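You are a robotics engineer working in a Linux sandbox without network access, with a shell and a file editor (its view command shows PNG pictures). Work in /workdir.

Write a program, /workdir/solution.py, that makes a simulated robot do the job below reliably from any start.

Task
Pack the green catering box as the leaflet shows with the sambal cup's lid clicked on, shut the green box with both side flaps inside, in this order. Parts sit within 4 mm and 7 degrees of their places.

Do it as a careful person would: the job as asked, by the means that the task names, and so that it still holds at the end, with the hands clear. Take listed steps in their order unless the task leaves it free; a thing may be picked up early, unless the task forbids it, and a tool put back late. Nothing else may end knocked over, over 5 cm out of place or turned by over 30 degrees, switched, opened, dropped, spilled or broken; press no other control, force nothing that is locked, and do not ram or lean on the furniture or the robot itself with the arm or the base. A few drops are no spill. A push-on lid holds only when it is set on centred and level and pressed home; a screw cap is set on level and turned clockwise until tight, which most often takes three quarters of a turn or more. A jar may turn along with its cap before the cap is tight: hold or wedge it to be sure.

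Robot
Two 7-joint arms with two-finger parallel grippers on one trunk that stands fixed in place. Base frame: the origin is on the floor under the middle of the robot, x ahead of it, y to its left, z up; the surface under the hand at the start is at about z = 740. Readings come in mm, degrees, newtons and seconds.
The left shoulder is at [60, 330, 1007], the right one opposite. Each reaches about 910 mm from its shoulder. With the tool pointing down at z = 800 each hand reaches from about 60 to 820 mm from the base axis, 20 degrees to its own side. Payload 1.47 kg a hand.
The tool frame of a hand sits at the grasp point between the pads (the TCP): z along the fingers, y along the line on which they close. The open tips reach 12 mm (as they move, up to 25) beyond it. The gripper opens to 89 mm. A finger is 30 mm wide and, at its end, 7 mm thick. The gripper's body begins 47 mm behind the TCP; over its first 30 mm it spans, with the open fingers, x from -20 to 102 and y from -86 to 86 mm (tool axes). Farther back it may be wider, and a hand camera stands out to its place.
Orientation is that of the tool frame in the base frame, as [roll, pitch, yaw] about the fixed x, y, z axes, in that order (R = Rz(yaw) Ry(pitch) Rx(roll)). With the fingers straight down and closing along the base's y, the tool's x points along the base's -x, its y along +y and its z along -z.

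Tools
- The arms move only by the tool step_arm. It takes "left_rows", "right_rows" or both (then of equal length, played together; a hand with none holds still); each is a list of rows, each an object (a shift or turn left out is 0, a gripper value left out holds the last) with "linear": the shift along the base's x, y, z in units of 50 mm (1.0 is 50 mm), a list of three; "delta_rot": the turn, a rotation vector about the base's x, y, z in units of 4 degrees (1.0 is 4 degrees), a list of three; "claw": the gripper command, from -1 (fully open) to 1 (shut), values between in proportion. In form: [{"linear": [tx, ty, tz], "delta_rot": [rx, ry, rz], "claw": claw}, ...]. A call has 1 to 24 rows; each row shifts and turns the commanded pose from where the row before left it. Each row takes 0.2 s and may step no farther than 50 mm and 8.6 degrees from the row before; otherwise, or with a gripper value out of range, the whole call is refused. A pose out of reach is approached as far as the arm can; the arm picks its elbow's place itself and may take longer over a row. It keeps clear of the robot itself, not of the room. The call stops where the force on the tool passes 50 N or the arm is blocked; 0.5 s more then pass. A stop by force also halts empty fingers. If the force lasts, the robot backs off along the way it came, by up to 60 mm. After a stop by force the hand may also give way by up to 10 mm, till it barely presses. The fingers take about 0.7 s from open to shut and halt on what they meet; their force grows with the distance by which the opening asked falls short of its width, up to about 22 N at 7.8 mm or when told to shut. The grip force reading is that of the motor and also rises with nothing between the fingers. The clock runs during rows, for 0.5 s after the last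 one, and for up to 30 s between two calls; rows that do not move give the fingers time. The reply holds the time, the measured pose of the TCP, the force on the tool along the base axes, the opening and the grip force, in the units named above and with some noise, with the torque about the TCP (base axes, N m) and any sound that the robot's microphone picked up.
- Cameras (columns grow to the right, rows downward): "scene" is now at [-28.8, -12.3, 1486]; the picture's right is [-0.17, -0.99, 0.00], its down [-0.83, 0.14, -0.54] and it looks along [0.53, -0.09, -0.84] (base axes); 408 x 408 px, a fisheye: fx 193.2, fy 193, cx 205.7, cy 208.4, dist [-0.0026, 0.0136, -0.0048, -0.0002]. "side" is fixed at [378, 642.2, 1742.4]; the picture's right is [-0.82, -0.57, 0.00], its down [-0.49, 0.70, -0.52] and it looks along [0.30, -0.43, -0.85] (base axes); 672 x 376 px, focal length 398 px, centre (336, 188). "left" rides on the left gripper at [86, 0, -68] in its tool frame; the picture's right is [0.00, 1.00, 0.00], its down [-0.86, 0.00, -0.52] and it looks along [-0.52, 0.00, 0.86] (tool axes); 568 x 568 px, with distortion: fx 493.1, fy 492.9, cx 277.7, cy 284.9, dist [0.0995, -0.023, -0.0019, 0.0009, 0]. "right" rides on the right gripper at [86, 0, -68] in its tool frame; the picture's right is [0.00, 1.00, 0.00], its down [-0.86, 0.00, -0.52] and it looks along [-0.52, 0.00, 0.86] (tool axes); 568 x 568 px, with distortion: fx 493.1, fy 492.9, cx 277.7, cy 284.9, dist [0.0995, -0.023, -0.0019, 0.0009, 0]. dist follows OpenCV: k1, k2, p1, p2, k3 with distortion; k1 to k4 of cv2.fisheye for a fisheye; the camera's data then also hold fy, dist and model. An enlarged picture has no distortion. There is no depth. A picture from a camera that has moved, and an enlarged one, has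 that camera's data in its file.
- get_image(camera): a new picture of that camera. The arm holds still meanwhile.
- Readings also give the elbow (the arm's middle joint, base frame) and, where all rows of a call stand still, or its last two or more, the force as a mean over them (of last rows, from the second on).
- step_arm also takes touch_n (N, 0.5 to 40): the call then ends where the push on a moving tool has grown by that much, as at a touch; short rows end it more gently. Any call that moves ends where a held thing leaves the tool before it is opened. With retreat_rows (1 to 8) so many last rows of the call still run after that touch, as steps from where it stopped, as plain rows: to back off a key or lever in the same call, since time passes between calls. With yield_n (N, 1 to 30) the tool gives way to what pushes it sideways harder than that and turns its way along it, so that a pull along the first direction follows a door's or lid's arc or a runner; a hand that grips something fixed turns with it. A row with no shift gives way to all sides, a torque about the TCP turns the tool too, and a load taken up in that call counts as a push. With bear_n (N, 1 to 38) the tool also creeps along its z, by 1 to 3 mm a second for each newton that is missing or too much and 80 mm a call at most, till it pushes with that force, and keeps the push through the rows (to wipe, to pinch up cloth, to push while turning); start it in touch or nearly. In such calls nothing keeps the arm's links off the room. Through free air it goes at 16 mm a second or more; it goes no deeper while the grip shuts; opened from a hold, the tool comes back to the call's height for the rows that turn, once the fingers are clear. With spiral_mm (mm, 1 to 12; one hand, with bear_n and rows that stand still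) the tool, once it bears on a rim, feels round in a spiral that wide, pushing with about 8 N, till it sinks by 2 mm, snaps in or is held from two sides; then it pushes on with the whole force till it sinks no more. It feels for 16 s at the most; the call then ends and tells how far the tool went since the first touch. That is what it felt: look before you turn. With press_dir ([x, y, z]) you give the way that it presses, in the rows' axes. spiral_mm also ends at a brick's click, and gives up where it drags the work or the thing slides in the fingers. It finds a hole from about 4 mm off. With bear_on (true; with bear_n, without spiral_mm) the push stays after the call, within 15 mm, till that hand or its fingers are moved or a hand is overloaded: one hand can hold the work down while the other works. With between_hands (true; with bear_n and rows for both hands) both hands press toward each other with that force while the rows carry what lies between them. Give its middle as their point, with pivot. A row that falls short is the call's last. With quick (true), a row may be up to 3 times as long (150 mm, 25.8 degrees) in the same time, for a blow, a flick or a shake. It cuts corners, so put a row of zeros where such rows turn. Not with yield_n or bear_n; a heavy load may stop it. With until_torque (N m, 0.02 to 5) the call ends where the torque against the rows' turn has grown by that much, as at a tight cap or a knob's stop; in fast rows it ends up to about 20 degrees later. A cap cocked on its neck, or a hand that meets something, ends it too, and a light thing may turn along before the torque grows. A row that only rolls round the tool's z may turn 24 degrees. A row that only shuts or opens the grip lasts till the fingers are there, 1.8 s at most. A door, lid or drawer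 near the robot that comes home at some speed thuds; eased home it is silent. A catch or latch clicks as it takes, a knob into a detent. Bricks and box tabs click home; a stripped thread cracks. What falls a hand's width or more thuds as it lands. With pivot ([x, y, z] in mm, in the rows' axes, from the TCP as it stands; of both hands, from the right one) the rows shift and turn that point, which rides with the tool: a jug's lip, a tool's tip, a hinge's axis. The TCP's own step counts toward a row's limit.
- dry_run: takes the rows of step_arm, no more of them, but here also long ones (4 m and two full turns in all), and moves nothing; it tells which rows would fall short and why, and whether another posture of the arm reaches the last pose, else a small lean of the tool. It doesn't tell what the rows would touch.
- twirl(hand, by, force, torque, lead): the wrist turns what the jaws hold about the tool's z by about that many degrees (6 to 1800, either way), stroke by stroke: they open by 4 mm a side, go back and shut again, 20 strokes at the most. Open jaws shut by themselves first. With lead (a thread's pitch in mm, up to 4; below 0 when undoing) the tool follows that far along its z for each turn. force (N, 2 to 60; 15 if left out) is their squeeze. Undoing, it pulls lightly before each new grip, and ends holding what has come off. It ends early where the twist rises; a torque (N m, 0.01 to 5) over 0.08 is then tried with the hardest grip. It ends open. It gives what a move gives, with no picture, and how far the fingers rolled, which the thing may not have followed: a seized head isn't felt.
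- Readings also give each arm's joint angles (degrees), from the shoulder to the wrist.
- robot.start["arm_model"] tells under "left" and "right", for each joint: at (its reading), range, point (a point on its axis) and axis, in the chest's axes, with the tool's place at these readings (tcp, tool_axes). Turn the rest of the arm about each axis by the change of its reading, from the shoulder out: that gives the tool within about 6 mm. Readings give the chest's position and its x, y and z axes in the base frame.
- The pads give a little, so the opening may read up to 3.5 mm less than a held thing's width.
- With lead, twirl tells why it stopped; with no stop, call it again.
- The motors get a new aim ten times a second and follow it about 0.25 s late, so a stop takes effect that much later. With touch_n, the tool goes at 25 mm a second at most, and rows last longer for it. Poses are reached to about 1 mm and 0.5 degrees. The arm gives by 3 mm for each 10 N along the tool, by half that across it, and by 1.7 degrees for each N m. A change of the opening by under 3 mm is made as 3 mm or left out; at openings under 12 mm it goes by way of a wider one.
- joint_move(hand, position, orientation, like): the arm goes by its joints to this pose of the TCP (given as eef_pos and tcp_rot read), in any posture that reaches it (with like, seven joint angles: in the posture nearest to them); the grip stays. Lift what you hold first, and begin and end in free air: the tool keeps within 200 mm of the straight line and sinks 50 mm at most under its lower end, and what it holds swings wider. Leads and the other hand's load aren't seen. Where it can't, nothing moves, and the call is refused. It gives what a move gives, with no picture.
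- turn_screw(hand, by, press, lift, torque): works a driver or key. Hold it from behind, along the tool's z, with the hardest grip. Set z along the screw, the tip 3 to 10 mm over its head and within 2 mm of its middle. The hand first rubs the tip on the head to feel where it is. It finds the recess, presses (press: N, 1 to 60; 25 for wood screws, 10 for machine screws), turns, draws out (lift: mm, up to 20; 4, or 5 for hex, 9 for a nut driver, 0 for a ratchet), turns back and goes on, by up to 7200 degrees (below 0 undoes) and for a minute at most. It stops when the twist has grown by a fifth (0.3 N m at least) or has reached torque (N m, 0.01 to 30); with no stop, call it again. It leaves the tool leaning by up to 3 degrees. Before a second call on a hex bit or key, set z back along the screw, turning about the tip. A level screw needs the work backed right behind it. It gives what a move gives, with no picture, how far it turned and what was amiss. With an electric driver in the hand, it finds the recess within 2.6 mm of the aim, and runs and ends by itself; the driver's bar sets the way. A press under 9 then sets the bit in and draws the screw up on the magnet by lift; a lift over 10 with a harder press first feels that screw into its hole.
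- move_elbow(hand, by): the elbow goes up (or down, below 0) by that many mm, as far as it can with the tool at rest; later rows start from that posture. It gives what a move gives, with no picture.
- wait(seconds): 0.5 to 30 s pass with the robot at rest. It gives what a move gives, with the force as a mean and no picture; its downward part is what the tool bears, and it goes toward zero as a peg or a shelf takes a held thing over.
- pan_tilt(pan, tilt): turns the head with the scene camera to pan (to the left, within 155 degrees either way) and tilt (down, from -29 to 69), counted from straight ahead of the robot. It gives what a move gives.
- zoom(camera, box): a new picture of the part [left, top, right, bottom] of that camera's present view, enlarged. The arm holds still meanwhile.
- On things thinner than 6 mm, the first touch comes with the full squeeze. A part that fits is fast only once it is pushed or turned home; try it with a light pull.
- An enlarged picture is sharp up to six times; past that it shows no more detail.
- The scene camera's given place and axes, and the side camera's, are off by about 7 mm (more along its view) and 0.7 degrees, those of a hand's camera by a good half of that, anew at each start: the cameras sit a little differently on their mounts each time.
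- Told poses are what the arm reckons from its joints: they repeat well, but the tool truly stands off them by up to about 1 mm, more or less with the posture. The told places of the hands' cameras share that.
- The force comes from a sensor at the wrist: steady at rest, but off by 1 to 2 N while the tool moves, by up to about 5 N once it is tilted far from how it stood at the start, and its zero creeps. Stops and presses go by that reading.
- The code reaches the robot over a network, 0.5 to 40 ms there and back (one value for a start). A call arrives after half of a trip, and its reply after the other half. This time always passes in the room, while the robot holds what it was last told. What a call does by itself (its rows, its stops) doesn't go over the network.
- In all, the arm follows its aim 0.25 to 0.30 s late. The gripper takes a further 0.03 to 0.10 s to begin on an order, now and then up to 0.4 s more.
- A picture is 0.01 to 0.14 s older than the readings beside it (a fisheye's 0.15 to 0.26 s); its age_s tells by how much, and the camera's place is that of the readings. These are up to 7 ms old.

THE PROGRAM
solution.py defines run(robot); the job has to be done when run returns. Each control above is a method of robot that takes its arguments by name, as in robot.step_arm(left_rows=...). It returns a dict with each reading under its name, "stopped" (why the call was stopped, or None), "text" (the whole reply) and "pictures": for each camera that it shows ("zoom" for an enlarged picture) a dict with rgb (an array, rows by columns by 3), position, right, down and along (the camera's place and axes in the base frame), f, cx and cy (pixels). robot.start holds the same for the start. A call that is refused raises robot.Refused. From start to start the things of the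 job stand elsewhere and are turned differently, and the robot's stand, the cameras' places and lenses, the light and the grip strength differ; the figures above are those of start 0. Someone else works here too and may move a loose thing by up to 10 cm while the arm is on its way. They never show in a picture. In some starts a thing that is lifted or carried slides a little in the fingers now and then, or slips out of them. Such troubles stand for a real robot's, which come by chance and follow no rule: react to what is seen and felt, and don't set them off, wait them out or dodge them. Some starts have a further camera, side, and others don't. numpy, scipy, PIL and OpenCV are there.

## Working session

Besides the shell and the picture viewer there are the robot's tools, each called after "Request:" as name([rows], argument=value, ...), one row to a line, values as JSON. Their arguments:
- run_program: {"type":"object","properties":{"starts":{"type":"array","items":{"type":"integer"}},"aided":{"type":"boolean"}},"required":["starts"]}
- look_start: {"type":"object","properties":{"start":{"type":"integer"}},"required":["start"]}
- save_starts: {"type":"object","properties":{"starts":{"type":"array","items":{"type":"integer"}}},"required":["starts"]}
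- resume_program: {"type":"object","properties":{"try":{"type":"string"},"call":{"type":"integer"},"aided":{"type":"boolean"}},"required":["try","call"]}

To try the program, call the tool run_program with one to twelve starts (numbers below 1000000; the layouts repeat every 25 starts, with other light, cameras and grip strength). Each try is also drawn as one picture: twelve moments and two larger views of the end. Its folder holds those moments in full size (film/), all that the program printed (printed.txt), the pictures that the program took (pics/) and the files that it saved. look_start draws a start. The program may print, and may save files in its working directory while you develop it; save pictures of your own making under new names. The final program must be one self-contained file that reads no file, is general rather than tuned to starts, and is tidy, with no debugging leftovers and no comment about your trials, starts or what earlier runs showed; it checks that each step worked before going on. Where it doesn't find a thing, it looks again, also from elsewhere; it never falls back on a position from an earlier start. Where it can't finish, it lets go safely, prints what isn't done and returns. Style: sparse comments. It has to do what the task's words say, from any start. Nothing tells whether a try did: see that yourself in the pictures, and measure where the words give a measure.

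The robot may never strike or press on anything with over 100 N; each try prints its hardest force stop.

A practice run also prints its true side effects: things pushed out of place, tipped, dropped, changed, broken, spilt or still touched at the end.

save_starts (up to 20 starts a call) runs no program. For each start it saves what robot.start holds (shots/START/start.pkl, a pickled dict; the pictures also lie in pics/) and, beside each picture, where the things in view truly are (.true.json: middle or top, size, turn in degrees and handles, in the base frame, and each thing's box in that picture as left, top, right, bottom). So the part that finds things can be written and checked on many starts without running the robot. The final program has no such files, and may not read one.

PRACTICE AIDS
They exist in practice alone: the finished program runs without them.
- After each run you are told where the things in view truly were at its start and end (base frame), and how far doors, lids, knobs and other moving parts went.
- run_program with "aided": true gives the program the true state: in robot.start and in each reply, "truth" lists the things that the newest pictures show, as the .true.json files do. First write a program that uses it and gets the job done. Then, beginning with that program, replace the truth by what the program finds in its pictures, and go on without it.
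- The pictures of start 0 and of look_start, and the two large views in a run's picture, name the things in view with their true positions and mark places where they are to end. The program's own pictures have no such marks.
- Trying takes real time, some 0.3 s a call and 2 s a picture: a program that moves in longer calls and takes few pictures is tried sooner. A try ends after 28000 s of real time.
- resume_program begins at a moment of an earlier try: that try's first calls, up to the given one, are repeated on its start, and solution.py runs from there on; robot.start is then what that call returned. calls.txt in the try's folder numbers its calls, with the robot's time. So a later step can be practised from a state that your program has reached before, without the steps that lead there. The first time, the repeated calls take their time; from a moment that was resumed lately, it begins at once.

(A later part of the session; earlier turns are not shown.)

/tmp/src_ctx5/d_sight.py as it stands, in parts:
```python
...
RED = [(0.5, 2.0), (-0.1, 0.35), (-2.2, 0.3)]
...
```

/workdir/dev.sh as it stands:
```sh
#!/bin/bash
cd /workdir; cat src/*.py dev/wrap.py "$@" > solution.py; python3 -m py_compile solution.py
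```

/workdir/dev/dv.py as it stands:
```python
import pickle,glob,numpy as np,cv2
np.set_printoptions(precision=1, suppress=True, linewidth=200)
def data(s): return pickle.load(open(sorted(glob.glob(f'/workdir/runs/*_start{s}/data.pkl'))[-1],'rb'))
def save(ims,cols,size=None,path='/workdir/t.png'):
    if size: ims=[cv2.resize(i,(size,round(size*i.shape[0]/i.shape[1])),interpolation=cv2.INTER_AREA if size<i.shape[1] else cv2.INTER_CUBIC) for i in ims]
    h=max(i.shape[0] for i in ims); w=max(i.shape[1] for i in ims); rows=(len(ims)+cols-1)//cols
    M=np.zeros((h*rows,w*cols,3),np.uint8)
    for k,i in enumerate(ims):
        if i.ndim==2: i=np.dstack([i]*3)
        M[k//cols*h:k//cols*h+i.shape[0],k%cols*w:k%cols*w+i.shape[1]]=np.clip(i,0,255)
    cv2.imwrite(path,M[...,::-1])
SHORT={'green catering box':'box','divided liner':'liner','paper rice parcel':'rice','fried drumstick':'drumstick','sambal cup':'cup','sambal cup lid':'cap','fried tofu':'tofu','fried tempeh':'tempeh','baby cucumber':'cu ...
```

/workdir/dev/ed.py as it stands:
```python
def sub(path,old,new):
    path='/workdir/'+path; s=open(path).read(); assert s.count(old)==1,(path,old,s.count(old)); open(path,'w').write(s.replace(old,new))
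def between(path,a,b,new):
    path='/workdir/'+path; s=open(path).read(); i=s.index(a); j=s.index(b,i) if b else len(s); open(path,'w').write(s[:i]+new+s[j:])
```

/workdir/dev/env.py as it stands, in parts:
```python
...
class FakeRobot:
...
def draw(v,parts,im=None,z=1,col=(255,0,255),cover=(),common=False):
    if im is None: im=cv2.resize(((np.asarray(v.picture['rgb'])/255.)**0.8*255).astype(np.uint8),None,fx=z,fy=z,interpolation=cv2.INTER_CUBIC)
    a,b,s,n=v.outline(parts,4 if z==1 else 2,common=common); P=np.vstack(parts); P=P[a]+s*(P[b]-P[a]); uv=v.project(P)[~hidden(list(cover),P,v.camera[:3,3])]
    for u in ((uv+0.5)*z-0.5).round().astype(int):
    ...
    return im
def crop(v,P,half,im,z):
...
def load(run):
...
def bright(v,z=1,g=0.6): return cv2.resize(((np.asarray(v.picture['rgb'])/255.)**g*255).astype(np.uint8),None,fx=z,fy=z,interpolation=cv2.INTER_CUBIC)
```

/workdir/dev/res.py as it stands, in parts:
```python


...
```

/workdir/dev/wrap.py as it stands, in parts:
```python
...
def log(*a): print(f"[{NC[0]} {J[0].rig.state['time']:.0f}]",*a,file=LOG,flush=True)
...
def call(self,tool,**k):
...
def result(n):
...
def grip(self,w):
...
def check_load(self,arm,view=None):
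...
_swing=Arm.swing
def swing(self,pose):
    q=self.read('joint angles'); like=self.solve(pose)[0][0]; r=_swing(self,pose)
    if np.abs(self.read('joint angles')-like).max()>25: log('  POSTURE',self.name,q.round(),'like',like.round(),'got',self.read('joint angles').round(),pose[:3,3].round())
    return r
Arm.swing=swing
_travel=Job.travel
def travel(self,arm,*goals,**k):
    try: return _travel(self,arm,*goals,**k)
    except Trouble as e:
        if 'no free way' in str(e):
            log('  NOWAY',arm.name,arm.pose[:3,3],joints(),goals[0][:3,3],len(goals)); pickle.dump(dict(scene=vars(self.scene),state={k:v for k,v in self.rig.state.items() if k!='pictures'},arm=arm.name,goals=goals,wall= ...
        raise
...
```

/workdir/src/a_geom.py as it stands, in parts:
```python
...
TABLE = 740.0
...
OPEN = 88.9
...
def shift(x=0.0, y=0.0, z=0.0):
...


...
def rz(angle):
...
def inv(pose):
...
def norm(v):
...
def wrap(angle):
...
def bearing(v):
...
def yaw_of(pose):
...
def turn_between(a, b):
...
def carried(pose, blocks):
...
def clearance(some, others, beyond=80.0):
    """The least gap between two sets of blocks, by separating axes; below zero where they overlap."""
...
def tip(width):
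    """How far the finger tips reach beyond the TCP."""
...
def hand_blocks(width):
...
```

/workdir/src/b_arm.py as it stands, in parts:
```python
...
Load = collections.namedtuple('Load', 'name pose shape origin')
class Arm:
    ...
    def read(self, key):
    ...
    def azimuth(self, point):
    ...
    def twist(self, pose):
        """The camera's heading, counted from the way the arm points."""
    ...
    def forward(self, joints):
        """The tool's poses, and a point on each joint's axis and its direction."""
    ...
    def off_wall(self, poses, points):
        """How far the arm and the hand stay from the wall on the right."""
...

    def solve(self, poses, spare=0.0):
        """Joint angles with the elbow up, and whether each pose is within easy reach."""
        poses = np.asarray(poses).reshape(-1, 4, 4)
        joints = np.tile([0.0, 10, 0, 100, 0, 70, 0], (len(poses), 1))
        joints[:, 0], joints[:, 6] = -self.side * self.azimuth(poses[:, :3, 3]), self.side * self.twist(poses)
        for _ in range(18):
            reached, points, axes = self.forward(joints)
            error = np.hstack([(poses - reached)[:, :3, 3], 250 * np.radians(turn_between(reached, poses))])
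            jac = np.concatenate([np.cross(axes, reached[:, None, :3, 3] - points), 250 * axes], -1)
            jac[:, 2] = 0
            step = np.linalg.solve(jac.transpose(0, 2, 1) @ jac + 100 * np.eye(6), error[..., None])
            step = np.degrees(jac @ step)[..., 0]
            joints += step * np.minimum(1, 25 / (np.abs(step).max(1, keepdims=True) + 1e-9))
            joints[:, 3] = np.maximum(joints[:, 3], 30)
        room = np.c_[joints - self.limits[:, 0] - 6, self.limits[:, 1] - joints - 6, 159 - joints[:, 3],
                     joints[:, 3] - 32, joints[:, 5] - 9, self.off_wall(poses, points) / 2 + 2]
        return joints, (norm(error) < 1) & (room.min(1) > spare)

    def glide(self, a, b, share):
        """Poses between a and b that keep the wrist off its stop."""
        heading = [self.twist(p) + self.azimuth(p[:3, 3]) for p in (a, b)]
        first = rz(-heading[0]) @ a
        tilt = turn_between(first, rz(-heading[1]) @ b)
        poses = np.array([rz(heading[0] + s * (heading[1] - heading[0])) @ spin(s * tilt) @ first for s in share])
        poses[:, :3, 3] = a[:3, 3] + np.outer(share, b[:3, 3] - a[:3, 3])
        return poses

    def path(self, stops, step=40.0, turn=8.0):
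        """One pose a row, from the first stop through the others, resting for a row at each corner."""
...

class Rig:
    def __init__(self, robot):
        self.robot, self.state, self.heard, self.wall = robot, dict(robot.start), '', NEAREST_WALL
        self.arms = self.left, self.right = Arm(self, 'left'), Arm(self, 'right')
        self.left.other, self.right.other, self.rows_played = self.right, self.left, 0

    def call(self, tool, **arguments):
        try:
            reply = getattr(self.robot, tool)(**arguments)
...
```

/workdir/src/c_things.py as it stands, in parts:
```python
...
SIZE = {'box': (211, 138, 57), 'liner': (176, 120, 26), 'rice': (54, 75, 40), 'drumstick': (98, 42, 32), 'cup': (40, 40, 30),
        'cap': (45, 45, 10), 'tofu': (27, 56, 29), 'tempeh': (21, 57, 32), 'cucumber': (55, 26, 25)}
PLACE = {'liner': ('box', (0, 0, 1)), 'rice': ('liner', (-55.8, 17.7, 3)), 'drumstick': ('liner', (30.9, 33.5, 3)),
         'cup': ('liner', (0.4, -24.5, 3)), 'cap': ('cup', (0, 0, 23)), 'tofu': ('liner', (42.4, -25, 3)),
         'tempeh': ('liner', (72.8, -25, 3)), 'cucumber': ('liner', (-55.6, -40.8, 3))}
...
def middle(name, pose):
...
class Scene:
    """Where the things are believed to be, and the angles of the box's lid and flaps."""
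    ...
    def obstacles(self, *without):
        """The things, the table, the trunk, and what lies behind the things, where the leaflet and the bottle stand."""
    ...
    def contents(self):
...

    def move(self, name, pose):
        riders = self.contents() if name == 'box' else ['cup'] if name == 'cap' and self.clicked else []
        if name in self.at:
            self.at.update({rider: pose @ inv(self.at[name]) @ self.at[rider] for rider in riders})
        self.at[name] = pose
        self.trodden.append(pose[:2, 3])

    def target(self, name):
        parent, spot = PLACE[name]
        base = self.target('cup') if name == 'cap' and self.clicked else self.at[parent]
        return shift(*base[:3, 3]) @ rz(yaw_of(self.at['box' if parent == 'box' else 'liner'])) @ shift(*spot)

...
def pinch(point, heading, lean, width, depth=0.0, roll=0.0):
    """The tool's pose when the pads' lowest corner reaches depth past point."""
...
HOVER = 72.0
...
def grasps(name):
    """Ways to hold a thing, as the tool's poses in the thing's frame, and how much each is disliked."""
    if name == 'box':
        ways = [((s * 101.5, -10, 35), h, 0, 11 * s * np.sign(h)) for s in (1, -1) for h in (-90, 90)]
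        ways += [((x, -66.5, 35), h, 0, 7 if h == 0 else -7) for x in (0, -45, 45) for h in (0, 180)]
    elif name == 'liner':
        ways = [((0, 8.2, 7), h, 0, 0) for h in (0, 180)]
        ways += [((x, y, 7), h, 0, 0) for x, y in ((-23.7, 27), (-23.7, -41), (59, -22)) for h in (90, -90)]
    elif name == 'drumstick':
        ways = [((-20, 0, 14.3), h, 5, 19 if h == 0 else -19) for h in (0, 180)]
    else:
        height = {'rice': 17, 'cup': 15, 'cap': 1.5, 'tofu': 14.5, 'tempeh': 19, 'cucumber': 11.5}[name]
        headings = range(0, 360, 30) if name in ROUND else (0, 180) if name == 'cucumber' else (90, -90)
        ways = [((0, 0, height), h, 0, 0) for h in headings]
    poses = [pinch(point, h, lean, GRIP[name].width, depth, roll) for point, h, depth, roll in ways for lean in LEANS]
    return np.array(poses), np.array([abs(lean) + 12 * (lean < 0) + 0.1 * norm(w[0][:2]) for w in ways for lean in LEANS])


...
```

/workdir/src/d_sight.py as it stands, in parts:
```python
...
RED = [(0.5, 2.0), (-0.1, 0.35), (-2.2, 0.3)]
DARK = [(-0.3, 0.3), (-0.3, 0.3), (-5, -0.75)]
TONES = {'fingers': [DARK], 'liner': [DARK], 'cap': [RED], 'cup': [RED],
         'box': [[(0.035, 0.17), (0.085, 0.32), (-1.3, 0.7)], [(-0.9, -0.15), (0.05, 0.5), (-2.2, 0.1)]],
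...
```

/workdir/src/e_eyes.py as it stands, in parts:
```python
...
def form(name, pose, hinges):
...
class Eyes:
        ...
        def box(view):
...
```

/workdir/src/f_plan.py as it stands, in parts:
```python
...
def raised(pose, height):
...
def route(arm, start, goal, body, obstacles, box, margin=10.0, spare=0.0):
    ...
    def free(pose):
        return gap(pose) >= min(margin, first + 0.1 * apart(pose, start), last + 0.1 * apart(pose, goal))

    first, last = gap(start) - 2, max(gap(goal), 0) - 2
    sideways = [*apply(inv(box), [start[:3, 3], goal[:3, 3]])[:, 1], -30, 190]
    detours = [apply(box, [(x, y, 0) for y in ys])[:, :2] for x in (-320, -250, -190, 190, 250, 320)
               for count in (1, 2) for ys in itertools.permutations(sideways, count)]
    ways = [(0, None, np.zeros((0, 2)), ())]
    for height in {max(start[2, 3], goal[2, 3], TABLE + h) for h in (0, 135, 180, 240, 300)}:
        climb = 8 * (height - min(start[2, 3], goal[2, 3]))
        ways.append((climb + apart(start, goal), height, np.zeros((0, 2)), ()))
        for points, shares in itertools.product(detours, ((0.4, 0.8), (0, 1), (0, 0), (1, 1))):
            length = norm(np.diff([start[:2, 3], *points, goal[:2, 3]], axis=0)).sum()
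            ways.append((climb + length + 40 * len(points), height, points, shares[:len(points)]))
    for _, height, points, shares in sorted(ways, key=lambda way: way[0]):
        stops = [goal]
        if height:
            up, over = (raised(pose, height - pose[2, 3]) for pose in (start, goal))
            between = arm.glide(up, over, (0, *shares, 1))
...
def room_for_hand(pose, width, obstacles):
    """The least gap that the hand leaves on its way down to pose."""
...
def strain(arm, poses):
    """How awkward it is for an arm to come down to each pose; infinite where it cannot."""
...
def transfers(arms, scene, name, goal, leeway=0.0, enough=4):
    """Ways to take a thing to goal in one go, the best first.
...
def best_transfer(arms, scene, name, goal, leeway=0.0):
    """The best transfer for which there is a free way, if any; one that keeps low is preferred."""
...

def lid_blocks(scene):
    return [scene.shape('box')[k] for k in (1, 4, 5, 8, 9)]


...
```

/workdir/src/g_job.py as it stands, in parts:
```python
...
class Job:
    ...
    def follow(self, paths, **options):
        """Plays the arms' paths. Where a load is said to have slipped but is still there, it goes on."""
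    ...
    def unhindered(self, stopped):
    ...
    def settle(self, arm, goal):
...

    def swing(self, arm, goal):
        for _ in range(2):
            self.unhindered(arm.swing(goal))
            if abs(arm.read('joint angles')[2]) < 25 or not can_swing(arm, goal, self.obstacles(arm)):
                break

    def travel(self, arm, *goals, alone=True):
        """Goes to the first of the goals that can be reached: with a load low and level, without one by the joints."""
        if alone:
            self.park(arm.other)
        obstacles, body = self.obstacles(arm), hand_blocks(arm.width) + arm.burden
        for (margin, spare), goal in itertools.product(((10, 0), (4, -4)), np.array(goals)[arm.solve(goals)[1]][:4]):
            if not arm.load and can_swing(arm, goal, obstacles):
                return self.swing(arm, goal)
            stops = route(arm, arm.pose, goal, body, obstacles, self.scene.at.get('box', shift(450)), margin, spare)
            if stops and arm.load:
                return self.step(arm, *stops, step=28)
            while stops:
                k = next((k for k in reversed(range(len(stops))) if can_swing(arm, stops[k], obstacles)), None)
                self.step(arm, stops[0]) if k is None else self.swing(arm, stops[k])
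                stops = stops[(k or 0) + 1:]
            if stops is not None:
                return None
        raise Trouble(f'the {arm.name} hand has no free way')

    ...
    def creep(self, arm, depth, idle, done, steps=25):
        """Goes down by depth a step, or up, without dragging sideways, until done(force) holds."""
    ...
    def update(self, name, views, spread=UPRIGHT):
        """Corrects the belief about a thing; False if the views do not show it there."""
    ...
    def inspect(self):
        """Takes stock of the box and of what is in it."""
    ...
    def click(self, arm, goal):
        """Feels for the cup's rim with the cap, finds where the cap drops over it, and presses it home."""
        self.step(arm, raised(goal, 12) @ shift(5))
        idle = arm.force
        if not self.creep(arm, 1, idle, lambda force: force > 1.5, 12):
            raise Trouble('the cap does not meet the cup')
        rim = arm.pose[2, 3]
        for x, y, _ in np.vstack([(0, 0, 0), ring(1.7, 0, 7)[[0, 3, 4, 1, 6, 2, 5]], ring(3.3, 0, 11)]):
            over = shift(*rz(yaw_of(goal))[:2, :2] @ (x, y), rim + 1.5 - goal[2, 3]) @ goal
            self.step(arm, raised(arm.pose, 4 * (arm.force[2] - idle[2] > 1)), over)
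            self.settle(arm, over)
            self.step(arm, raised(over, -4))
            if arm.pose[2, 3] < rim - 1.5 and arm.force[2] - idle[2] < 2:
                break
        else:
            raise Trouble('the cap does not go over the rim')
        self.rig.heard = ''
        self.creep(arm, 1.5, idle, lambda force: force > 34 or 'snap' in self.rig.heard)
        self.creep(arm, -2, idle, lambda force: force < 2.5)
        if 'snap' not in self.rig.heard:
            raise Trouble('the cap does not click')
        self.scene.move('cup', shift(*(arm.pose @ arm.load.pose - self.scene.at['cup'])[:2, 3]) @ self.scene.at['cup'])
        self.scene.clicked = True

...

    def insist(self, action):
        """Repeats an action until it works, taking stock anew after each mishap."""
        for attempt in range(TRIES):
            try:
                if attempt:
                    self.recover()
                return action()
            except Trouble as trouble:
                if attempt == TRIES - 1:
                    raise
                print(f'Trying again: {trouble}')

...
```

```bash
cd /workdir && cat > dev/v7.py <<'EOF'
exec(open('/workdir/dev/env.py').read())
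# usage: v7.py name half run:idx ...
name=sys.argv[1]; half=int(sys.argv[2]); ims=[]; L={}
for a in sys.argv[3:]:
    run,i=a.split(':')
    if run not in L: L[run]=load(run)
    rig,V=L[run]; v=V[int(i)]; v.arm.mount=v.s['mount']; z=3
    im=bright(v,z,0.8); P=v.T[name]
    im=draw(v,form(name,P,v.s['hinges']),im,z,common=name=='cup')
    ims.append(crop(v,middle(name,P),half,im,z))
save(ims,4,390)
EOF
python3 dev/v7.py cup 110 033_start7:56 033_start7:57 033_start7:62 033_start7:63 $(for s in 0 3; do for i in $(sed -n '/take cup/,/put/p' runs/033_start$s/log.txt | grep -m2 "fit cup" | sed 's/.*fit cup \[\([0-9]*\).*/\1/'); do echo 033_start$s:$i; done; done); grep -h "mounts" runs/033_start*/log.txt | cut -c1-150; grep -h "fit cup \[[0-9]*\] " runs/033_start*/log.txt | cut -c1-90
```

```text
[18 23]   mounts [-0.5 -0.5  1.2 -0.3 -0.2  0.4] [-2.3  1.5 -6.2  1.1  0.4 -4.9] 
[18 23]   mounts [-0.1 -0.9  1.4  1.  -2.8  1.7] [-3.6  2.3 -6.4 -3.   4.4 -8.8] err [ 0.6 -1.  -0.5] -0.2
[18 23]   mounts [-0.1 -0.9  1.4  1.  -2.6  1.7] [-3.7  2.3 -6.5 -3.3  4.7 -9.1] err [ 0.8 -0.9 -0.5] -0.2
[59 89]   mounts [-0.  -1.1  1.4  1.3 -3.8  1.5] [-3.6  2.1 -6.4 -3.   3.7 -9.1] err [ 0.2  0.  -0.5] 0.2
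[18 22]   mounts [ 0.7 -3.5  3.1 -2.5 -0.5  1.4] [ 4.   2.  -4.6 -0.6 -0.4  1.6] 
[18 22]   mounts [ 0.7 -4.6  3.5 -2.5 -6.7  1.5] [ 5.4  2.6 -4.7  3.5  2.6  6. ] 
[18 22]   mounts [ 0.7 -4.6  3.5 -2.9 -6.6  1.6] [ 5.7  2.7 -4.7  4.5  3.2  6.6] err [-0.5  0.6 -0.5] 0.3
[57 88]   mounts [ 0.3 -4.4  3.4 -4.  -5.6  0.5] [ 5.2  3.  -4.9  3.2  4.9  5. ] err [ 0.2 -0.5 -0.5] -0.4
[18 23]   mounts [ 0.1 -0.7 -3.7 -1.7  0.1  2.3] [ 2.2 -2.2 -1.3  2.6 -0.2 -2.4] 
[18 23]   mounts [ 0.4 -0.5 -3.8 -0.4  0.9  3.2] [ 3.  -2.3 -1.3  5.4 -0.9 -0.1] err [ 0.6 -0.7 -0.5] -0.2
[18 23]   mounts [ 0.5 -0.6 -3.8 -0.2  0.7  3.3] [ 3.1 -2.3 -1.3  5.7 -1.   0.2] err [ 0.6 -0.5 -0.5] -0.2
[59 99]   mounts [ 0.1 -0.4 -3.8 -1.4  1.7  2.6] [ 3.2 -2.4 -1.2  5.9 -1.4  0.3] err [ 0.8  0.1 -0.5] 0.0
[18 24]   mounts [ 5.8 -4.   1.   1.4  0.8 -3.5] [-1.1 -1.6  1.2 -0.2 -0.8  1.5] 
[18 24]   mounts [ 5.8 -4.2  1.   1.7  0.1 -3.4] [-0.4 -1.6  1.1  1.4 -0.9  4. ] err [-0.2 -2.6 -0.5] 0.1
[18 24]   mounts [ 5.9 -4.2  1.   1.9 -0.  -3.4] [-0.3 -1.6  1.1  1.6 -1.   4.2] err [-0.  -2.7 -0.5] 0.1
[64 106]   mounts [ 5.6 -4.5  1.1  0.5 -1.7 -3.9] [-0.3 -1.7  1.1  2.5 -1.1  3.4] err [ 0.4  0.6 -0.5] -0.0
[18 23]   mounts [ 1.9 -5.7 -7.8  0.4  1.2  0.2] [-4.5  4.4 -6.4  0.3 -1.6  0.2] 
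[18 23]   mounts [ 2.9 -5.8 -7.7  4.4  0.8  2.5] [-5.6  4.5 -6.4 -3.  -1.  -2.7] 
[18 23]   mounts [ 2.9 -5.8 -7.7  4.6  0.8  2.3] [-5.7  4.6 -6.5 -3.5 -0.6 -3.2] err [-1.   1.2 -0.5] -0.1
[56 94]   mounts [ 2.8 -5.9 -7.7  3.   0.1  2.6] [-5.7  4.  -6.3 -3.8 -3.5 -2.9] err [ 0.1 -0.2 -0.5] 0.1
[18 24]   mounts [ 3.4  3.  -1.1 -0.6 -0.6 -3.5] [ 0.9  2.7 -5.5 -2.1 -1.6  0.2] 
[18 24]   mounts [ 2.   3.1 -1.3 -5.1 -0.1 -7.6] [ 0.8  2.4 -5.4 -2.1 -2.9 -0.4] 
[18 24]   mounts [ 2.4  3.3 -1.3 -4.   1.1 -6.4] [ 1.2  2.6 -5.5 -0.7 -2.   0.5] err [-0.7  0.4 -0.5] 0.2
[88 130]   mounts [ 2.5  3.6 -1.4 -3.4  2.6 -6.2] [ 1.   2.8 -5.7 -1.5 -0.8  0.5] err [ 1.3 -0.  -0.5] -0.1
[18 26]   mounts [-3.5  0.  -2.2  0.4 -0.2 -0.2] [-4.2 -3.1 -3.3  2.2 -0.2 -3.6] 
[18 26]   mounts [-3.6  0.  -2.2 -0.1 -0.3 -0.2] [-4.8 -3.7 -3.   0.4 -3.1 -5.1] err [-1.6 -0.6 -0.5] -0.4
[18 26]   mounts [-3.6 -0.  -2.2 -0.4 -0.4 -0.3] [-4.8 -3.7 -3.   0.2 -3.4 -5.2] err [-1.6 -0.4 -0.5] -0.4
[58 96]   mounts [-3.6 -0.1 -2.2  0.  -0.8 -0.2] [-4.7 -3.7 -3.   0.8 -3.7 -5.3] err [ 1.   0.8 -0.5] 0.4
[18 24]   mounts [ 1.6 -2.8  2.  -0.2  0.4 -0.5] [ 0.8 -4.2 -0.4 -2.3  0.7  0.8] 
[18 24]   mounts [ 1.6 -2.7  2.  -0.5  0.9  0.1] [ 0.3 -4.6 -0.3 -3.6 -1.5 -0.8] err [-0.3  1.1 -0.5] -0.2
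[18 24]   mounts [ 1.6 -2.7  2.  -0.7  0.8  0. ] [ 0.3 -4.7 -0.2 -3.7 -1.8 -0.8] err [-0.2  0.9 -0.5] -0.2
[59 88]   mounts [ 1.2 -2.9  2.  -1.8 -0.2 -1.4] [ 0.3 -4.7 -0.3 -3.6 -2.2 -0.8] err [-0.4  0.8 -0.5] -0.0
[226 303]   fit cup [64] 0.96 moved 0.9 err [-1.5  0.8  0. ]  
[229 305]   fit cup [65] 0.86 moved 1.2 err [-1.5  1.9  0. ]  
[235 311]   fit cup [66] 0.63 moved 0.5 err [-1.5  1.4  0. ]  
[260 342]   fit cup [73] 0.88 moved 0.9 err [-1.2 -0.7  1. ]  
[273 368]   fit cup [76] 0.76 moved 1.1 err [ 0.9 -0.9  1. ]  
[279 373]   fit cup [77] 0.62 moved 0.9 err [ 1.2 -1.8 -0. ]  
[299 405]   fit cup [82] 0.88 moved 0.6 err [-0.6 -1.4  1. ]  
[305 411]   fit cup [83] 0.63 moved 0.2 err [-0.5 -1.5 -0. ]  
[339 461]   fit cup [91] 0.82 moved 0.9 err [-0.1  1.2  1. ]  
[257 366]   fit cup [84] 0.95 moved 1.0 err [0.9 0.7 0. ]  
[260 368]   fit cup [85] 0.85 moved 0.5 err [1.2 0.3 0. ]  
[266 374]   fit cup [86] 0.59 moved 0.8 err [1.7 0.9 0. ]  
[305 424]   fit cup [96] 0.93 moved 0.3 err [-0.4  1.4 -0. ]  
[222 319]   fit cup [64] 0.95 moved 1.2 err [ 0.3 -1.8 -0. ]  
[228 326]   fit cup [65] 0.66 moved 1.8 err [ 2.  -2.6 -0. ]  
[232 331]   fit cup [66] 0.59 moved 0.8 err [ 2.6 -3.1 -0. ]  
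[166 251]   fit cup [52] 0.63 moved 1.3 err [ 2.1 -0.5  0. ]  
[169 256]   fit cup [53] 0.78 moved 1.2 err [ 1.8 -1.6  0. ]  
[175 261]   fit cup [54] 0.59 moved 0.9 err [ 1.1 -2.2  0. ]  
[210 307]   fit cup [64] 0.84 moved 1.0 err [0.6 1.1 1. ]  
[225 326]   fit cup [63] 0.93 moved 0.4 err [-0.2  0.2  0. ]  
[228 328]   fit cup [64] 0.79 moved 0.9 err [-0.5 -0.6  0. ]  
[234 334]   fit cup [65] 0.62 moved 0.3 err [-0.3 -0.9  0. ]  
[273 386]   fit cup [75] 0.93 moved 1.3 err [-3.9 -0.6  1. ]  
[304 426]   fit cup [85] 0.92 moved 0.7 err [0.6 0.  0. ]  
[307 429]   fit cup [86] 0.78 moved 2.4 err [ 2.4 -1.5  0. ]  
[313 434]   fit cup [87] 0.62 moved 0.2 err [ 2.3 -1.7  0. ]  
[339 468]   fit cup [94] 0.80 moved 1.4 err [-0.3  3.2  1. ]  
[345 474]   fit cup [95] 0.61 moved 0.5 err [ 0.1  3.  -0. ]  
[365 500]   fit cup [100] 0.78 moved 1.2 err [0.6 2.5 1. ]  
[371 506]   fit cup [101] 0.62 moved 0.2 err [ 0.8  2.4 -0. ]  
[391 530]   fit cup [106] 0.78 moved 1.0 err [0.5 2.2 1. ]  
[397 535]   fit cup [107] 0.64 moved 0.1 err [ 0.4  2.3 -0. ]  
[429 576]   fit cup [115] 0.85 moved 1.2 err [-1.8  1.3  1. ]  
[164 241]   fit cup [49] 0.73 moved 0.7 err [ 1.8 -1.   0. ]  
[167 245]   fit cup [50] 0.77 moved 1.1 err [ 1.7 -2.1  0. ]  
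[173 250]   fit cup [51] 0.61 moved 0.3 err [ 1.6 -2.3  0. ]  
[213 301]   fit cup [61] 0.82 moved 1.2 err [-1.1  1.4  1. ]  
[188 255]   fit cup [55] 0.68 moved 1.4 err [ 2.  -0.9  0. ]  
[191 257]   fit cup [56] 0.82 moved 1.7 err [3.  0.5 0. ]  
[197 263]   fit cup [57] 0.63 moved 0.4 err [3.2 0.2 0. ]  
[236 330]   fit cup [68] 0.67 moved 0.6 err [-0.2  1.6 -3. ]  
[242 336]   fit cup [69] 0.42 moved 3.5 err [ 1.8  5.  -5. ]  
[261 357]   fit cup [74] 0.82 moved 0.6 err [0.2 0.2 1. ]  
[265 361]   fit cup [75] 0.48 moved 0.2 err [ 0.2  0.4 -0. ]  
[298 400]   fit cup [83] 0.90 moved 0.9 err [-2.3  1.7  1. ]  
```

View /workdir/t.png

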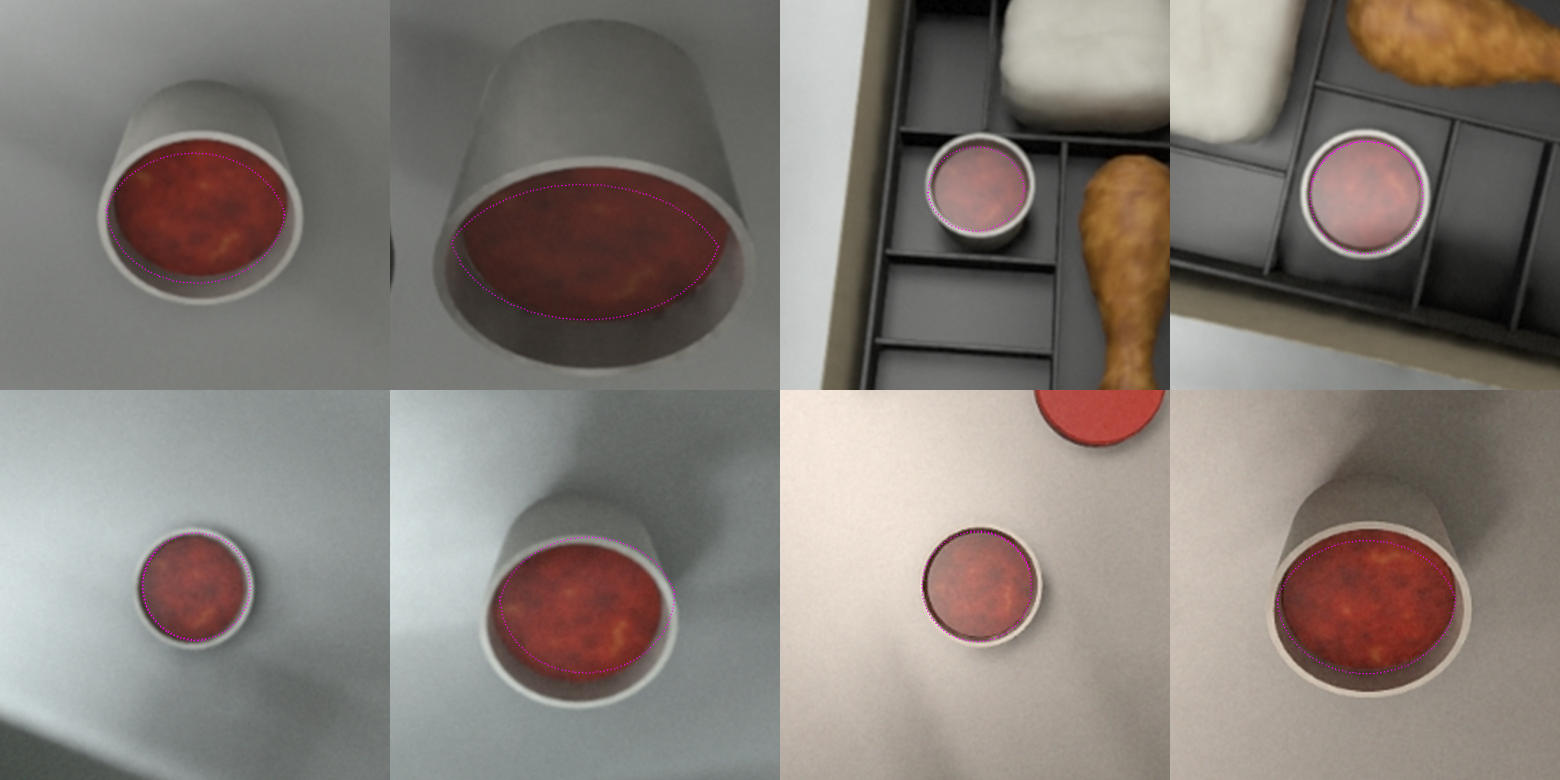

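```bash
cd /workdir && python3 - <<'EOF'
exec(open('/workdir/dev/ed.py').read())
between('src/b_arm.py',"    def solve(self","    def glide(self",'''    def converge(self, joints, poses, rounds, swivel=False):
        """Moves joint angles by the least that reaches the poses; the third joint only if it may swivel."""
        for _ in range(rounds):
            reached, points, axes = self.forward(joints)
            error = np.hstack([(poses - reached)[:, :3, 3], 250 * np.radians(turn_between(reached, poses))])
            jac = np.concatenate([np.cross(axes, reached[:, None, :3, 3] - points), 250 * axes], -1)
            jac[:, 2] *= swivel
            step = np.linalg.solve(jac.transpose(0, 2, 1) @ jac + 100 * np.eye(6), error[..., None])
            step = np.degrees(jac @ step)[..., 0]
            joints = joints + step * np.minimum(1, 25 / (np.abs(step).max(1, keepdims=True) + 1e-9))
            joints[:, 3] = np.maximum(joints[:, 3], 30)
        return joints, points, norm(error)

    def solve(self, poses, spare=0.0):
        """Joint angles with the elbow up, and whether each pose is within easy reach."""
        poses = np.asarray(poses).reshape(-1, 4, 4)
        joints = np.tile([0.0, 10, 0, 100, 0, 70, 0], (len(poses), 1))
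        joints[:, 0], joints[:, 6] = -self.side * self.azimuth(poses[:, :3, 3]), self.side * self.twist(poses)
        joints, points, error = self.converge(joints, poses, 18)
        room = np.c_[joints - self.limits[:, 0] - 6, self.limits[:, 1] - joints - 6, 159 - joints[:, 3],
                     joints[:, 3] - 32, joints[:, 5] - 9, self.off_wall(poses, points) / 2 + 2]
        return joints, (error < 1) & (room.min(1) > spare)

    def steady_rows(self, poses):
        """How many of the poses the arm can follow before its elbow has drifted aside."""
        joints = self.read('joint angles')[None]
        for row, pose in enumerate(poses):
            joints = self.converge(joints, pose[None], 3, swivel=True)[0]
            if abs(joints[0, 2]) > 22:
                return max(row, 1)
        return len(poses)

''')
between('src/b_arm.py',"    def swing(self","class Rig",'''    def swing(self, pose, joints):
        """Goes to a pose in free air by the joints."""
        angles = Rotation.from_matrix(pose[:3, :3]).as_euler('xyz', degrees=True)
        return self.rig.call('joint_move', hand=self.name, position=pose[:3, 3].tolist(), orientation=angles.tolist(),
                             like=joints.tolist())['stopped']


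''')
between('src/g_job.py',"    def swing(self, arm, goal):","    def travel(self",'''    def swing(self, arm, goal):
        self.unhindered(arm.swing(goal, arm.solve(goal)[0][0]))

    def straighten(self, arm):
        """Turns the elbow back upright, in steps so small that the tool stays where it is."""
        pose, joints = arm.pose, arm.read('joint angles')[None]
        for swivel in np.linspace(joints[0, 2], 0, int(abs(joints[0, 2]) + 17) // 13)[1:]:
            joints[0, 2] = swivel
            joints = arm.converge(joints, pose[None], 10)[0]
            if arm.swing(pose, joints[0]):
                self.check_load(arm)

    def lead(self, arm, *stops):
        """Goes through the stops in straight lines, with the elbow kept up."""
        poses = arm.path([arm.pose, *stops], 28 if arm.load else 40)[1:]
        while len(poses):
            self.straighten(arm)
            rows = arm.steady_rows(poses)
            self.unhindered(self.follow({arm: poses[:rows]}))
            poses = poses[rows:]
        self.straighten(arm)

''')
sub('src/g_job.py',"return self.step(arm, *stops, step=28)","return self.lead(arm, *stops)")
sub('src/g_job.py',"self.step(arm, stops[0]) if k is None","self.lead(arm, stops[0]) if k is None")
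sub('src/c_things.py',"((-23.7, 27), (-23.7, -41), (59, -22))","((-23.7, 31), (26.3, -22), (59, -22))")
sub('src/d_sight.py',"'cap': [RED], 'cup': [RED],","'cap': [RED, GLARING_RED], 'cup': [RED, GLARING_RED],")
sub('src/d_sight.py',"DARK = [","GLARING_RED = [(0.2, 0.5), (-0.08, 0.1), (-0.3, 0.7)]\nDARK = [")
between('dev/wrap.py',"def swing(self,pose):","Arm.swing=swing",'''def swing(self,pose,like):
    q=self.read('joint angles'); r=_swing(self,pose,like)
    if np.abs(self.read('joint angles')-like).max()>6: log('  POSTURE',self.name,q.round(),'like',like.round(),'got',self.read('joint angles').round(),pose[:3,3].round())
    return r
''')
EOF
cat > dev/n1.py <<'EOF'
exec(open('/workdir/dev/env.py').read())
import pickle
d=pickle.load(open(sys.argv[1],'rb')); rig,V=load(sys.argv[1].split('/')[-2]); rig.state.update(d['state']); rig.wall=d['wall']
sc=Scene(); vars(sc).update(d['scene']); arm=getattr(rig,d['arm']); arm.load=d['load'] and Load(*d['load']); arm.other.load=None
obs=sc.obstacles()+carried(arm.other.pose,hand_blocks(OPEN)); body=hand_blocks(arm.width)+arm.burden; goal=d['goals'][0]
print(arm.pose, arm.solve(arm.pose), arm.width, clearance(carried(arm.pose,body),obs), clearance(carried(goal,body),obs), {k:(v[:3,3].round(),round(yaw_of(v))) for k,v in sc.at.items()})
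for h in (0,20,40,80,150,250,320): p=raised(arm.pose,h); print(h,arm.solve(p),round(clearance(carried(p,body),obs)))
for p in arm.path([raised(arm.pose,1167-arm.pose[2,3]),goal],60,20): print(p[:3,3],arm.solve(p),round(clearance(carried(p,body),obs)))
EOF
ls runs/033_start4/noway*; python3 dev/n1.py runs/033_start4/noway_83.pkl; grep -B12 -m1 NOWAY runs/033_start4/log.txt | cut -c1-150
cat > dev/p7.py <<'EOF'
exec(open('/workdir/dev/env.py').read())
import pickle
def state(path):
    st=pickle.load(open(path,'rb')); rig=Rig(FakeRobot(st['start'])); rig.wall=st['wall']; sc=Scene(); sc.at.update(st['at']); sc.trodden=st['trodden']; sc.clicked=st['clicked']; sc.dishes=st['dishes']; sc.hinges=st['hinges']; return rig,sc
def desc(G): return f"{round(bearing(G[:3,1])+90)%360}/{np.degrees(np.arcsin(G[2,0])):.0f}"
if __name__=='__main__' and len(sys.argv)>2:
    rig,sc=state(sys.argv[1]); name=sys.argv[2]; print(rig.wall,{k:(v[:3,3].round(),round(yaw_of(v))) for k,v in sc.at.items()},[sc.error(n) for n in sc.contents()])
    for lee in (0,3,6):
        ws=transfers(rig.arms,sc,name,sc.target(name),lee); print(lee,[(w.arm.name,desc(w.grasp),round(w.cost)) for w in ws],best_transfer(rig.arms,sc,name,sc.target(name),lee) is not None)
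EOF
python3 dev/p7.py runs/033_start6/state_287.pkl tofu
```

```text
runs/033_start4/noway_83.pkl
[[   0.    -1.    -0.   430. ]
 [  -1.    -0.     0.2 -311. ]
 [  -0.2    0.    -1.  1166.7]
 [   0.     0.     0.     1. ]] (array([[ -5.8, -17.5,   0. , 102.6,  12.9,  96.2,  85.3]]), array([ True])) 88.8 68.92726940287315 -27.468171040001195 {'drumstick': (array([620., 242., 744.]), -58), 'rice': (array([576., 341., 744.]), 114), 'cup': (array([660.,  24., 740.]), -1), 'cap': (array([ 647., -333.,  740.]), 1), 'tofu': (array([ 769., -272.,  744.]), 80), 'tempeh': (array([ 766., -335.,  744.]), 89), 'cucumber': (array([ 777., -207.,  744.]), 165), 'box': (array([402.,  -0., 740.]), -90), 'liner': (array([ 600., -180.,  740.]), 90)}
0 (array([[ -5.8, -17.5,   0. , 102.6,  12.9,  96.2,  85.3]]), array([ True])) 69
20 (array([[ -6. , -16.2,   0. ,  98. ,  13. ,  99.5,  85.9]]), array([ True])) 80
40 (array([[ -6.2, -14.7,   0. ,  93.1,  13.1, 102.8,  86.5]]), array([ True])) 80
80 (array([[ -6.5, -10.7,   0. ,  82. ,  13.6, 109.8,  87.9]]), array([ True])) 80
150 (array([[ -7.4,   1.3,   0. ,  54.1,  15.7, 125.4,  91.6]]), array([ True])) 80
250 (array([[-13.3, 112.7,   0. ,  55. , 157.7, 153.8, 229.5]]), array([False])) 80
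320 (array([[-11.2, 110.9,   0. ,  55. , 164.3, 152.1, 236.3]]), array([False])) 80
[ 430. -311. 1167.] (array([[ -5.8, -17.5,   0. , 102.5,  12.9,  96.3,  85.3]]), array([ True])) 69
[ 452.2 -290.9 1130.9] (array([[  2.3, -13.8,   0. , 104.3,   5.3,  91.1,  74.7]]), array([ True])) 38
[ 474.4 -270.8 1094.8] (array([[  9.1, -12.1,   0. , 108.9,  -1.7,  82.4,  64. ]]), array([ True])) 33
[ 496.5 -250.6 1058.6] (array([[ 13.8, -11.8,   0. , 116. ,  -7.6,  70.1,  53.2]]), array([ True])) 22
[ 518.7 -230.5 1022.5] (array([[ 16.2, -11.7,   0. , 124.5, -11.8,  54.3,  41.6]]), array([ True])) 6
[ 540.9 -210.4  986.4] (array([[ 16. , -10. ,   0. , 132.8, -12.6,  35.2,  26.9]]), array([ True])) -11
[ 563.1 -190.3  950.3] (array([[ 15.5,  -4.7,   0. , 138.5,  -0. ,  15. ,   0. ]]), array([ True])) -27
[59 106]   fit liner [20] 0.95 moved 1.5 err [-0.2 -0.6  0. ] 0.2 
[62 109]   fit liner [21] 0.90 moved 0.8 err [-0.4  0.2  0. ] 0.2 
[69 115]   grip 0 1.9 18.3
[70 116]   took left 270/38 cost 94 width 1.9 force 18.5
[70 116] bring left
[73 121]   held 23 err [-1.4  0.9 -0.2] -0.1 tilt 0 1.9 18.7 J3 -2.9
[77 125] put left
[79 126]   held 24 err [-1.7  0.9 -0.2] 0.0 tilt 0 1.9 18.3 J3 -3.7
[79 126]   BEFORE line[179.  198.   -0.5]-180 tilt 0 box [402.0, 0.0, 769.0] -90.0 line[179.  198.   -0.5]-180 lid -9.3 hand l 270/38
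[82 128]   held 25 err [-1.6  1.   0.7] 0.0 tilt 0 18.0 0.1 J3 -3.7
[82 128]   AFTER line[179.  198.   -1.5]-180 tilt 0 box [402.0, 0.0, 769.0] -90.0 line[179.  198.   -1.5]-180 lid -9.3 hand l 270/38
[83 130] take liner
[83 130]   NOWAY left [ 556.7 -203.1  845.2] l[54,46,-2,80,-47,40,87] r[-8,-18,1,103,13,96,85] [ 430.   310.9 1167.2] 1
-572.2550082847151 {'tofu': (array([ 668., -400.,  744.]), 79), 'tempeh': (array([ 661., -462.,  744.]), 88), 'cucumber': (array([ 675., -335.,  744.]), 164), 'box': (array([467.,  -2., 740.]), -90), 'liner': (array([467.,  -2., 741.]), -90), 'drumstick': (array([503., -34., 745.]), -91), 'rice': (array([484.,  51., 745.]), -90), 'cup': (array([441.,  -8., 744.]), -111), 'cap': (array([443.,  -3., 768.]), -90)} [array([0.3, 0.2]), array([2.6, 1. ]), array([3.2, 0.2]), array([5.9, 0. ]), array([1.2, 0. ])]
0 [] False
3 [] False
6 [('right', '90/0', 42), ('right', '270/0', 56), ('right', '90/12', 62), ('right', '270/12', 71)] True
```

```bash
cd /workdir && python3 - <<'EOF'
exec(open('/workdir/dev/ed.py').read())
between('src/f_plan.py',"    for height in {max(start","        ways.append((climb + apart",'''    low, high = sorted((start[2, 3], goal[2, 3]))
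    for height in {high, *(TABLE + h for h in (135, 180, 240, 300) if TABLE + h > low)}:
        climb = 8 * (high - low + abs(height - high))
''')
between('src/c_things.py',"    def move(self, name, pose):","    def target(self",'''    def move(self, name, pose):
        if name == 'box':
            self.at.update({rider: pose @ inv(self.at[name]) @ self.at[rider] for rider in self.contents()})
        if name == 'cap' and self.clicked:
            self.at['cup'] = pose @ inv(shift(*PLACE['cap'][1]))
        self.at[name] = pose
        self.trodden.append(pose[:2, 3])

''')
sub('src/g_job.py',"""        self.scene.move('cup', shift(*(arm.pose @ arm.load.pose - self.scene.at['cup'])[:2, 3]) @ self.scene.at['cup'])
""","")
sub('src/f_plan.py',"def lid_blocks(scene):",'''def finger_rest(arms, scene, name):
    """The best arm, and its pose, for laying the shut fingers on top of a thing in the box."""
    base = shift(*scene.at[name][:2, 3], scene.target(name)[2, 3]) @ rz(yaw_of(scene.at['liner']))
    top = (-17, 0, 30) if name == 'drumstick' else (0, 0, SIZE[name][2] - 0.5)
    ways = [(heading, roll) for heading in (0, 180) for roll in (0, 10 if heading == 0 else -10)]
    poses = np.array([base @ pinch(top, heading, 0, 0, roll=roll) for heading, roll in ways])
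    others = scene.obstacles(name)
    cost = [2 * abs(roll) + 10 * max(3 - room_for_hand(pose, 0, others), 0) for pose, (_, roll) in zip(poses, ways)]
    costs = np.array([cost + strain(arm, poses) for arm in arms])
    best, k = np.unravel_index(costs.argmin(), costs.shape)
    return (arms[best], poses[k]) if costs.min() < 100 else None


def lid_blocks(scene):''')
sub('src/g_job.py',"    def insist(self, action):",'''    def slide(self, name, offset):
        """Rests the shut fingers lightly on a thing in the box, and draws it along."""
        way = finger_rest(self.arms, self.scene, name)
        if way:
            arm, pose = way
            arm.grip(0)
            self.travel(arm, raised(pose, TABLE + HOVER + 10 - pose[2, 3] + tip(0)))
            self.step(arm, raised(pose, 2.5), step=20)
            self.settle(arm, raised(pose, 2.5))
            if self.creep(arm, 0.8, arm.force, lambda force: force > (1.2 if name == 'tofu' else 2), 14):
                self.step(arm, shift(*offset) @ arm.pose, step=1)
            self.step(arm, raised(arm.pose, 6), raised(arm.pose, 60), step=20)

    def insist(self, action):''')
EOF
cat > dev/x1.py <<'EOF'
RESUME='/workdir/runs/033_start7/state_439.pkl'
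NAMES=('drumstick','rice','cap','tofu','tempeh','cucumber')
def report(job):
    job.inspect(); at=job.scene.at
    print(' '.join(f"{n[:4]}{(inv(job.scene.target(n))@at[n])[:2,3]}" for n in NAMES),'| liner',(inv(at['box'])@at['liner'])[:2,3],at['box'][:2,3])
    print('   T',*[result(n) for n in ('liner',)+NAMES])
def experiment(job):
    report(job); at=job.scene.at
    for k in range(2):
        for n in NAMES:
            d=(job.scene.target(n)-at[n])[:2,3]
            if norm(d)>1: job.slide(n,d)
        report(job)
    for d in ((2,0),(0,2.5),(-2,-2.5)):
        for n in NAMES: job.slide(n,at['liner'][:2,:2]@d)
        print('by',d); report(job)
EOF
./dev.sh dev/res.py dev/x1.py
```

```text
(no output)
```

Request:
resume_program(try="033_start7", call=439, aided=true)

```text
start 7: the program ran to its end; ended at 1004 s after 397 calls; force stops 0; side effects: none; picture: runs/035_start7/film.png
truly, at the start (base frame, mm): green catering box middle [572.0, 22.0, 769.0], turned -91.0 degrees; divided liner middle [423.0, 340.0, 753.0], turned -163.0 degrees; paper rice parcel middle [718.0, 375.0, 764.0], turned -89.0 degrees; baby cucumber middle [787.0, -109.0, 756.0], turned -25.0 degrees; fried drumstick middle [719.0, 265.0, 760.0], turned -81.0 degrees; sambal cup middle [488.0, -226.0, 755.0], turned -159.0 degrees; fried tofu middle [771.0, -172.0, 758.0], turned -110.0 degrees; fried tempeh middle [754.0, -233.0, 760.0], turned -101.0 degrees; sambal cup lid middle [581.0, -344.0, 745.0], turned 122.0 degrees; lid side flap middle [654.0, -103.0, 856.0], turned to -0.0 degrees (shut 101.0, open 0.0); lid side flap middle [658.0, 143.0, 856.0], turned to -0.0 degrees (shut 101.0, open 0.0); box lid middle [658.0, 20.0, 865.0],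 turned to -8.1 degrees (shut 97.0, open 0.0); shallow steel dish middle [771.0, -172.0, 746.0], turned -105.0 degrees; shallow steel dish middle [719.0, 310.0, 746.0], turned -89.0 degrees
truly, at the end (base frame, mm): green catering box middle [430.0, 0.0, 769.0], turned -91.0 degrees; divided liner middle [430.0, 0.0, 754.0], turned -91.0 degrees; paper rice parcel middle [449.0, 55.0, 763.0], turned 92.0 degrees; baby cucumber middle [387.0, 58.0, 756.0], turned 87.0 degrees; fried drumstick middle [465.0, -32.0, 760.0], turned -91.0 degrees; sambal cup middle [404.0, 4.0, 758.0], turned -113.0 degrees; fried tofu middle [404.0, -42.0, 758.0], turned 91.0 degrees; fried tempeh middle [403.0, -72.0, 759.0], turned -91.0 degrees; sambal cup lid middle [404.0, 4.0, 772.0], turned -146.0 degrees; box lid middle [522.0, -2.0, 863.0], turned to -12.3 degrees (shut 97.0, open 0.0); lid side flap middle [521.0, 121.0, 855.0], turned to -0.1 degrees (shut 101.0, open 0.0); lid side flap middle [517.0, -124.0, 855.0], turned to -0.1 degrees (shut 101.0, open 0.0)
truly, parts that move: lid side flap turns from 101 (shut) to 0 (open) degrees: -0 at the start, -0 to -0 on the way, -0 at the end; lid side flap turns from 101 (shut) to 0 (open) degrees: -0 at the start, -0 to -0 on the way, -0 at the end; box lid turns from 97 (shut) to 0 (open) degrees: -8.1 at the start, -12.3 to -8.1 on the way, -12.3 at the end; lid side flap turns from 101 (shut) to 0 (open) degrees: -0 at the start, -0.1 to -0 on the way, -0.1 at the end; lid side flap turns from 101 (shut) to 0 (open) degrees: -0 at the start, -0.1 to -0 on the way, -0.1 at the end; lid side flap turns from 101 (shut) to 0 (open) degrees: -0.1 at the start, -0.1 to -0.1 on the way, -0.1 at the end; lid side flap turns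 from 101 (shut) to 0 (open) degrees: -0.1 at the start, -0.1 to -0.1 on the way, -0.1 at the end; lid side flap turns from 101 (shut) to 0 (open) degrees: -0.1 at the start, -0.1 to -0.1 on the way, -0.1 at the end
drum[-0.2  2. ] rice[-3.5  3.1] cap[-3.9  1.9] tofu[-1.2  1.7] temp[-1.7  1.4] cucu[ 2.7 -0.5] | liner [-0.2 -0.6] [432.1  -0.1]
   T line[ 0.   0.  -0.5]0 drum[-0.5  2.  -0.5]0 rice[-2.6  2.3 -1.5]2 cap[-4.   1.4 -0.5] tofu[-1.   1.7 -1. ]2 temp[-2.4  1.2 -1.5]0 cucu[ 2.3 -0.1 -1. ]-3
drum[0.4 1.6] rice[ 0.8 -0.2] cap[-1.8 -0.1] tofu[ 1.  -1.1] temp[-0.2 -0.2] cucu[ 0.1 -0.6] | liner [-0.4 -1. ] [429.6   0.3]
   T line[ 0.   0.  -0.5]0 drum[-0.5  1.  -0.5]0 rice[ 0.5 -0.7 -1.5]3 cap[-2.  -0.5 -0.5] tofu[ 1.1 -1.2 -1. ]1 temp[-0.3 -0.7 -1.5]0 cucu[ 0.3 -1.2 -1. ]-3
drum[0.7 0.6] rice[-0.1  0.1] cap[-1.6  0. ] tofu[ 0.8 -0.8] temp[-0.1 -0.3] cucu[ 0.1 -0.7] | liner [-0.4 -0.7] [432.1  -0.2]
   T line[ 0.   0.  -0.5]0 drum[ 0.5  0.1 -0.5]0 rice[ 0.5 -0.7 -1.5]3 cap[-1.  -0.5 -0.5] tofu[ 1.1 -1.2 -1. ]1 temp[-0.3 -0.7 -1.5]0 cucu[ 0.3 -1.2 -1. ]-3
by (2, 0)
drum[3.  1.3] rice[1.8 0.4] cap[-0.7  0.5] tofu[ 2.  -0.2] temp[ 1.  -0.2] cucu[ 0.5 -1.1] | liner [-0.3 -0.4] [429.4   0.1]
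   T line[ 0.   0.  -0.5]0 drum[ 2.5  1.1 -0.5]0 rice[ 1.5 -0.6 -1.5]3 cap[ 0.  -0.5 -0.5] tofu[ 3.1 -1.2 -1. ]2 temp[ 1.7 -0.7 -1.5]0 cucu[ 1.3 -2.2 -1. ]-2
by (0, 2.5)
drum[2.5 2.6] rice[2.2 2.3] cap[-1.8  1.5] tofu[1.1 2.1] temp[0.3 1.6] cucu[0.3 0.1] | liner [-0.4 -1.2] [430.3  -0. ]
   T line[ 0.   0.  -0.5]0 drum[ 2.5  3.1 -0.5]0 rice[ 2.4  2.4 -1.5]3 cap[-1.   0.5 -0.5] tofu[ 2.   1.8 -1. ]2 temp[ 0.6  1.3 -1.5]0 cucu[ 0.3 -0.2 -1. ]-2
by (-2, -2.5)
drum[0.8 2. ] rice[1.2 0.5] cap[-4.1 -1.1] tofu[0.4 0.6] temp[-0.6 -0.7] cucu[-2.1 -3.1] | liner [-0.5 -1. ] [430.2   0.2]
   T line[ 0.   0.  -0.5]0 drum[ 0.5  2.1 -0.5]0 rice[ 0.5  0.3 -1.5]3 cap[-3.9 -1.6 -0.5] tofu[ 0.  -0.3 -1. ]2 temp[-0.3 -0.7 -1.5]0 cucu[-1.6 -3.2 -1. ]-2
t=1004 cpu=7
```

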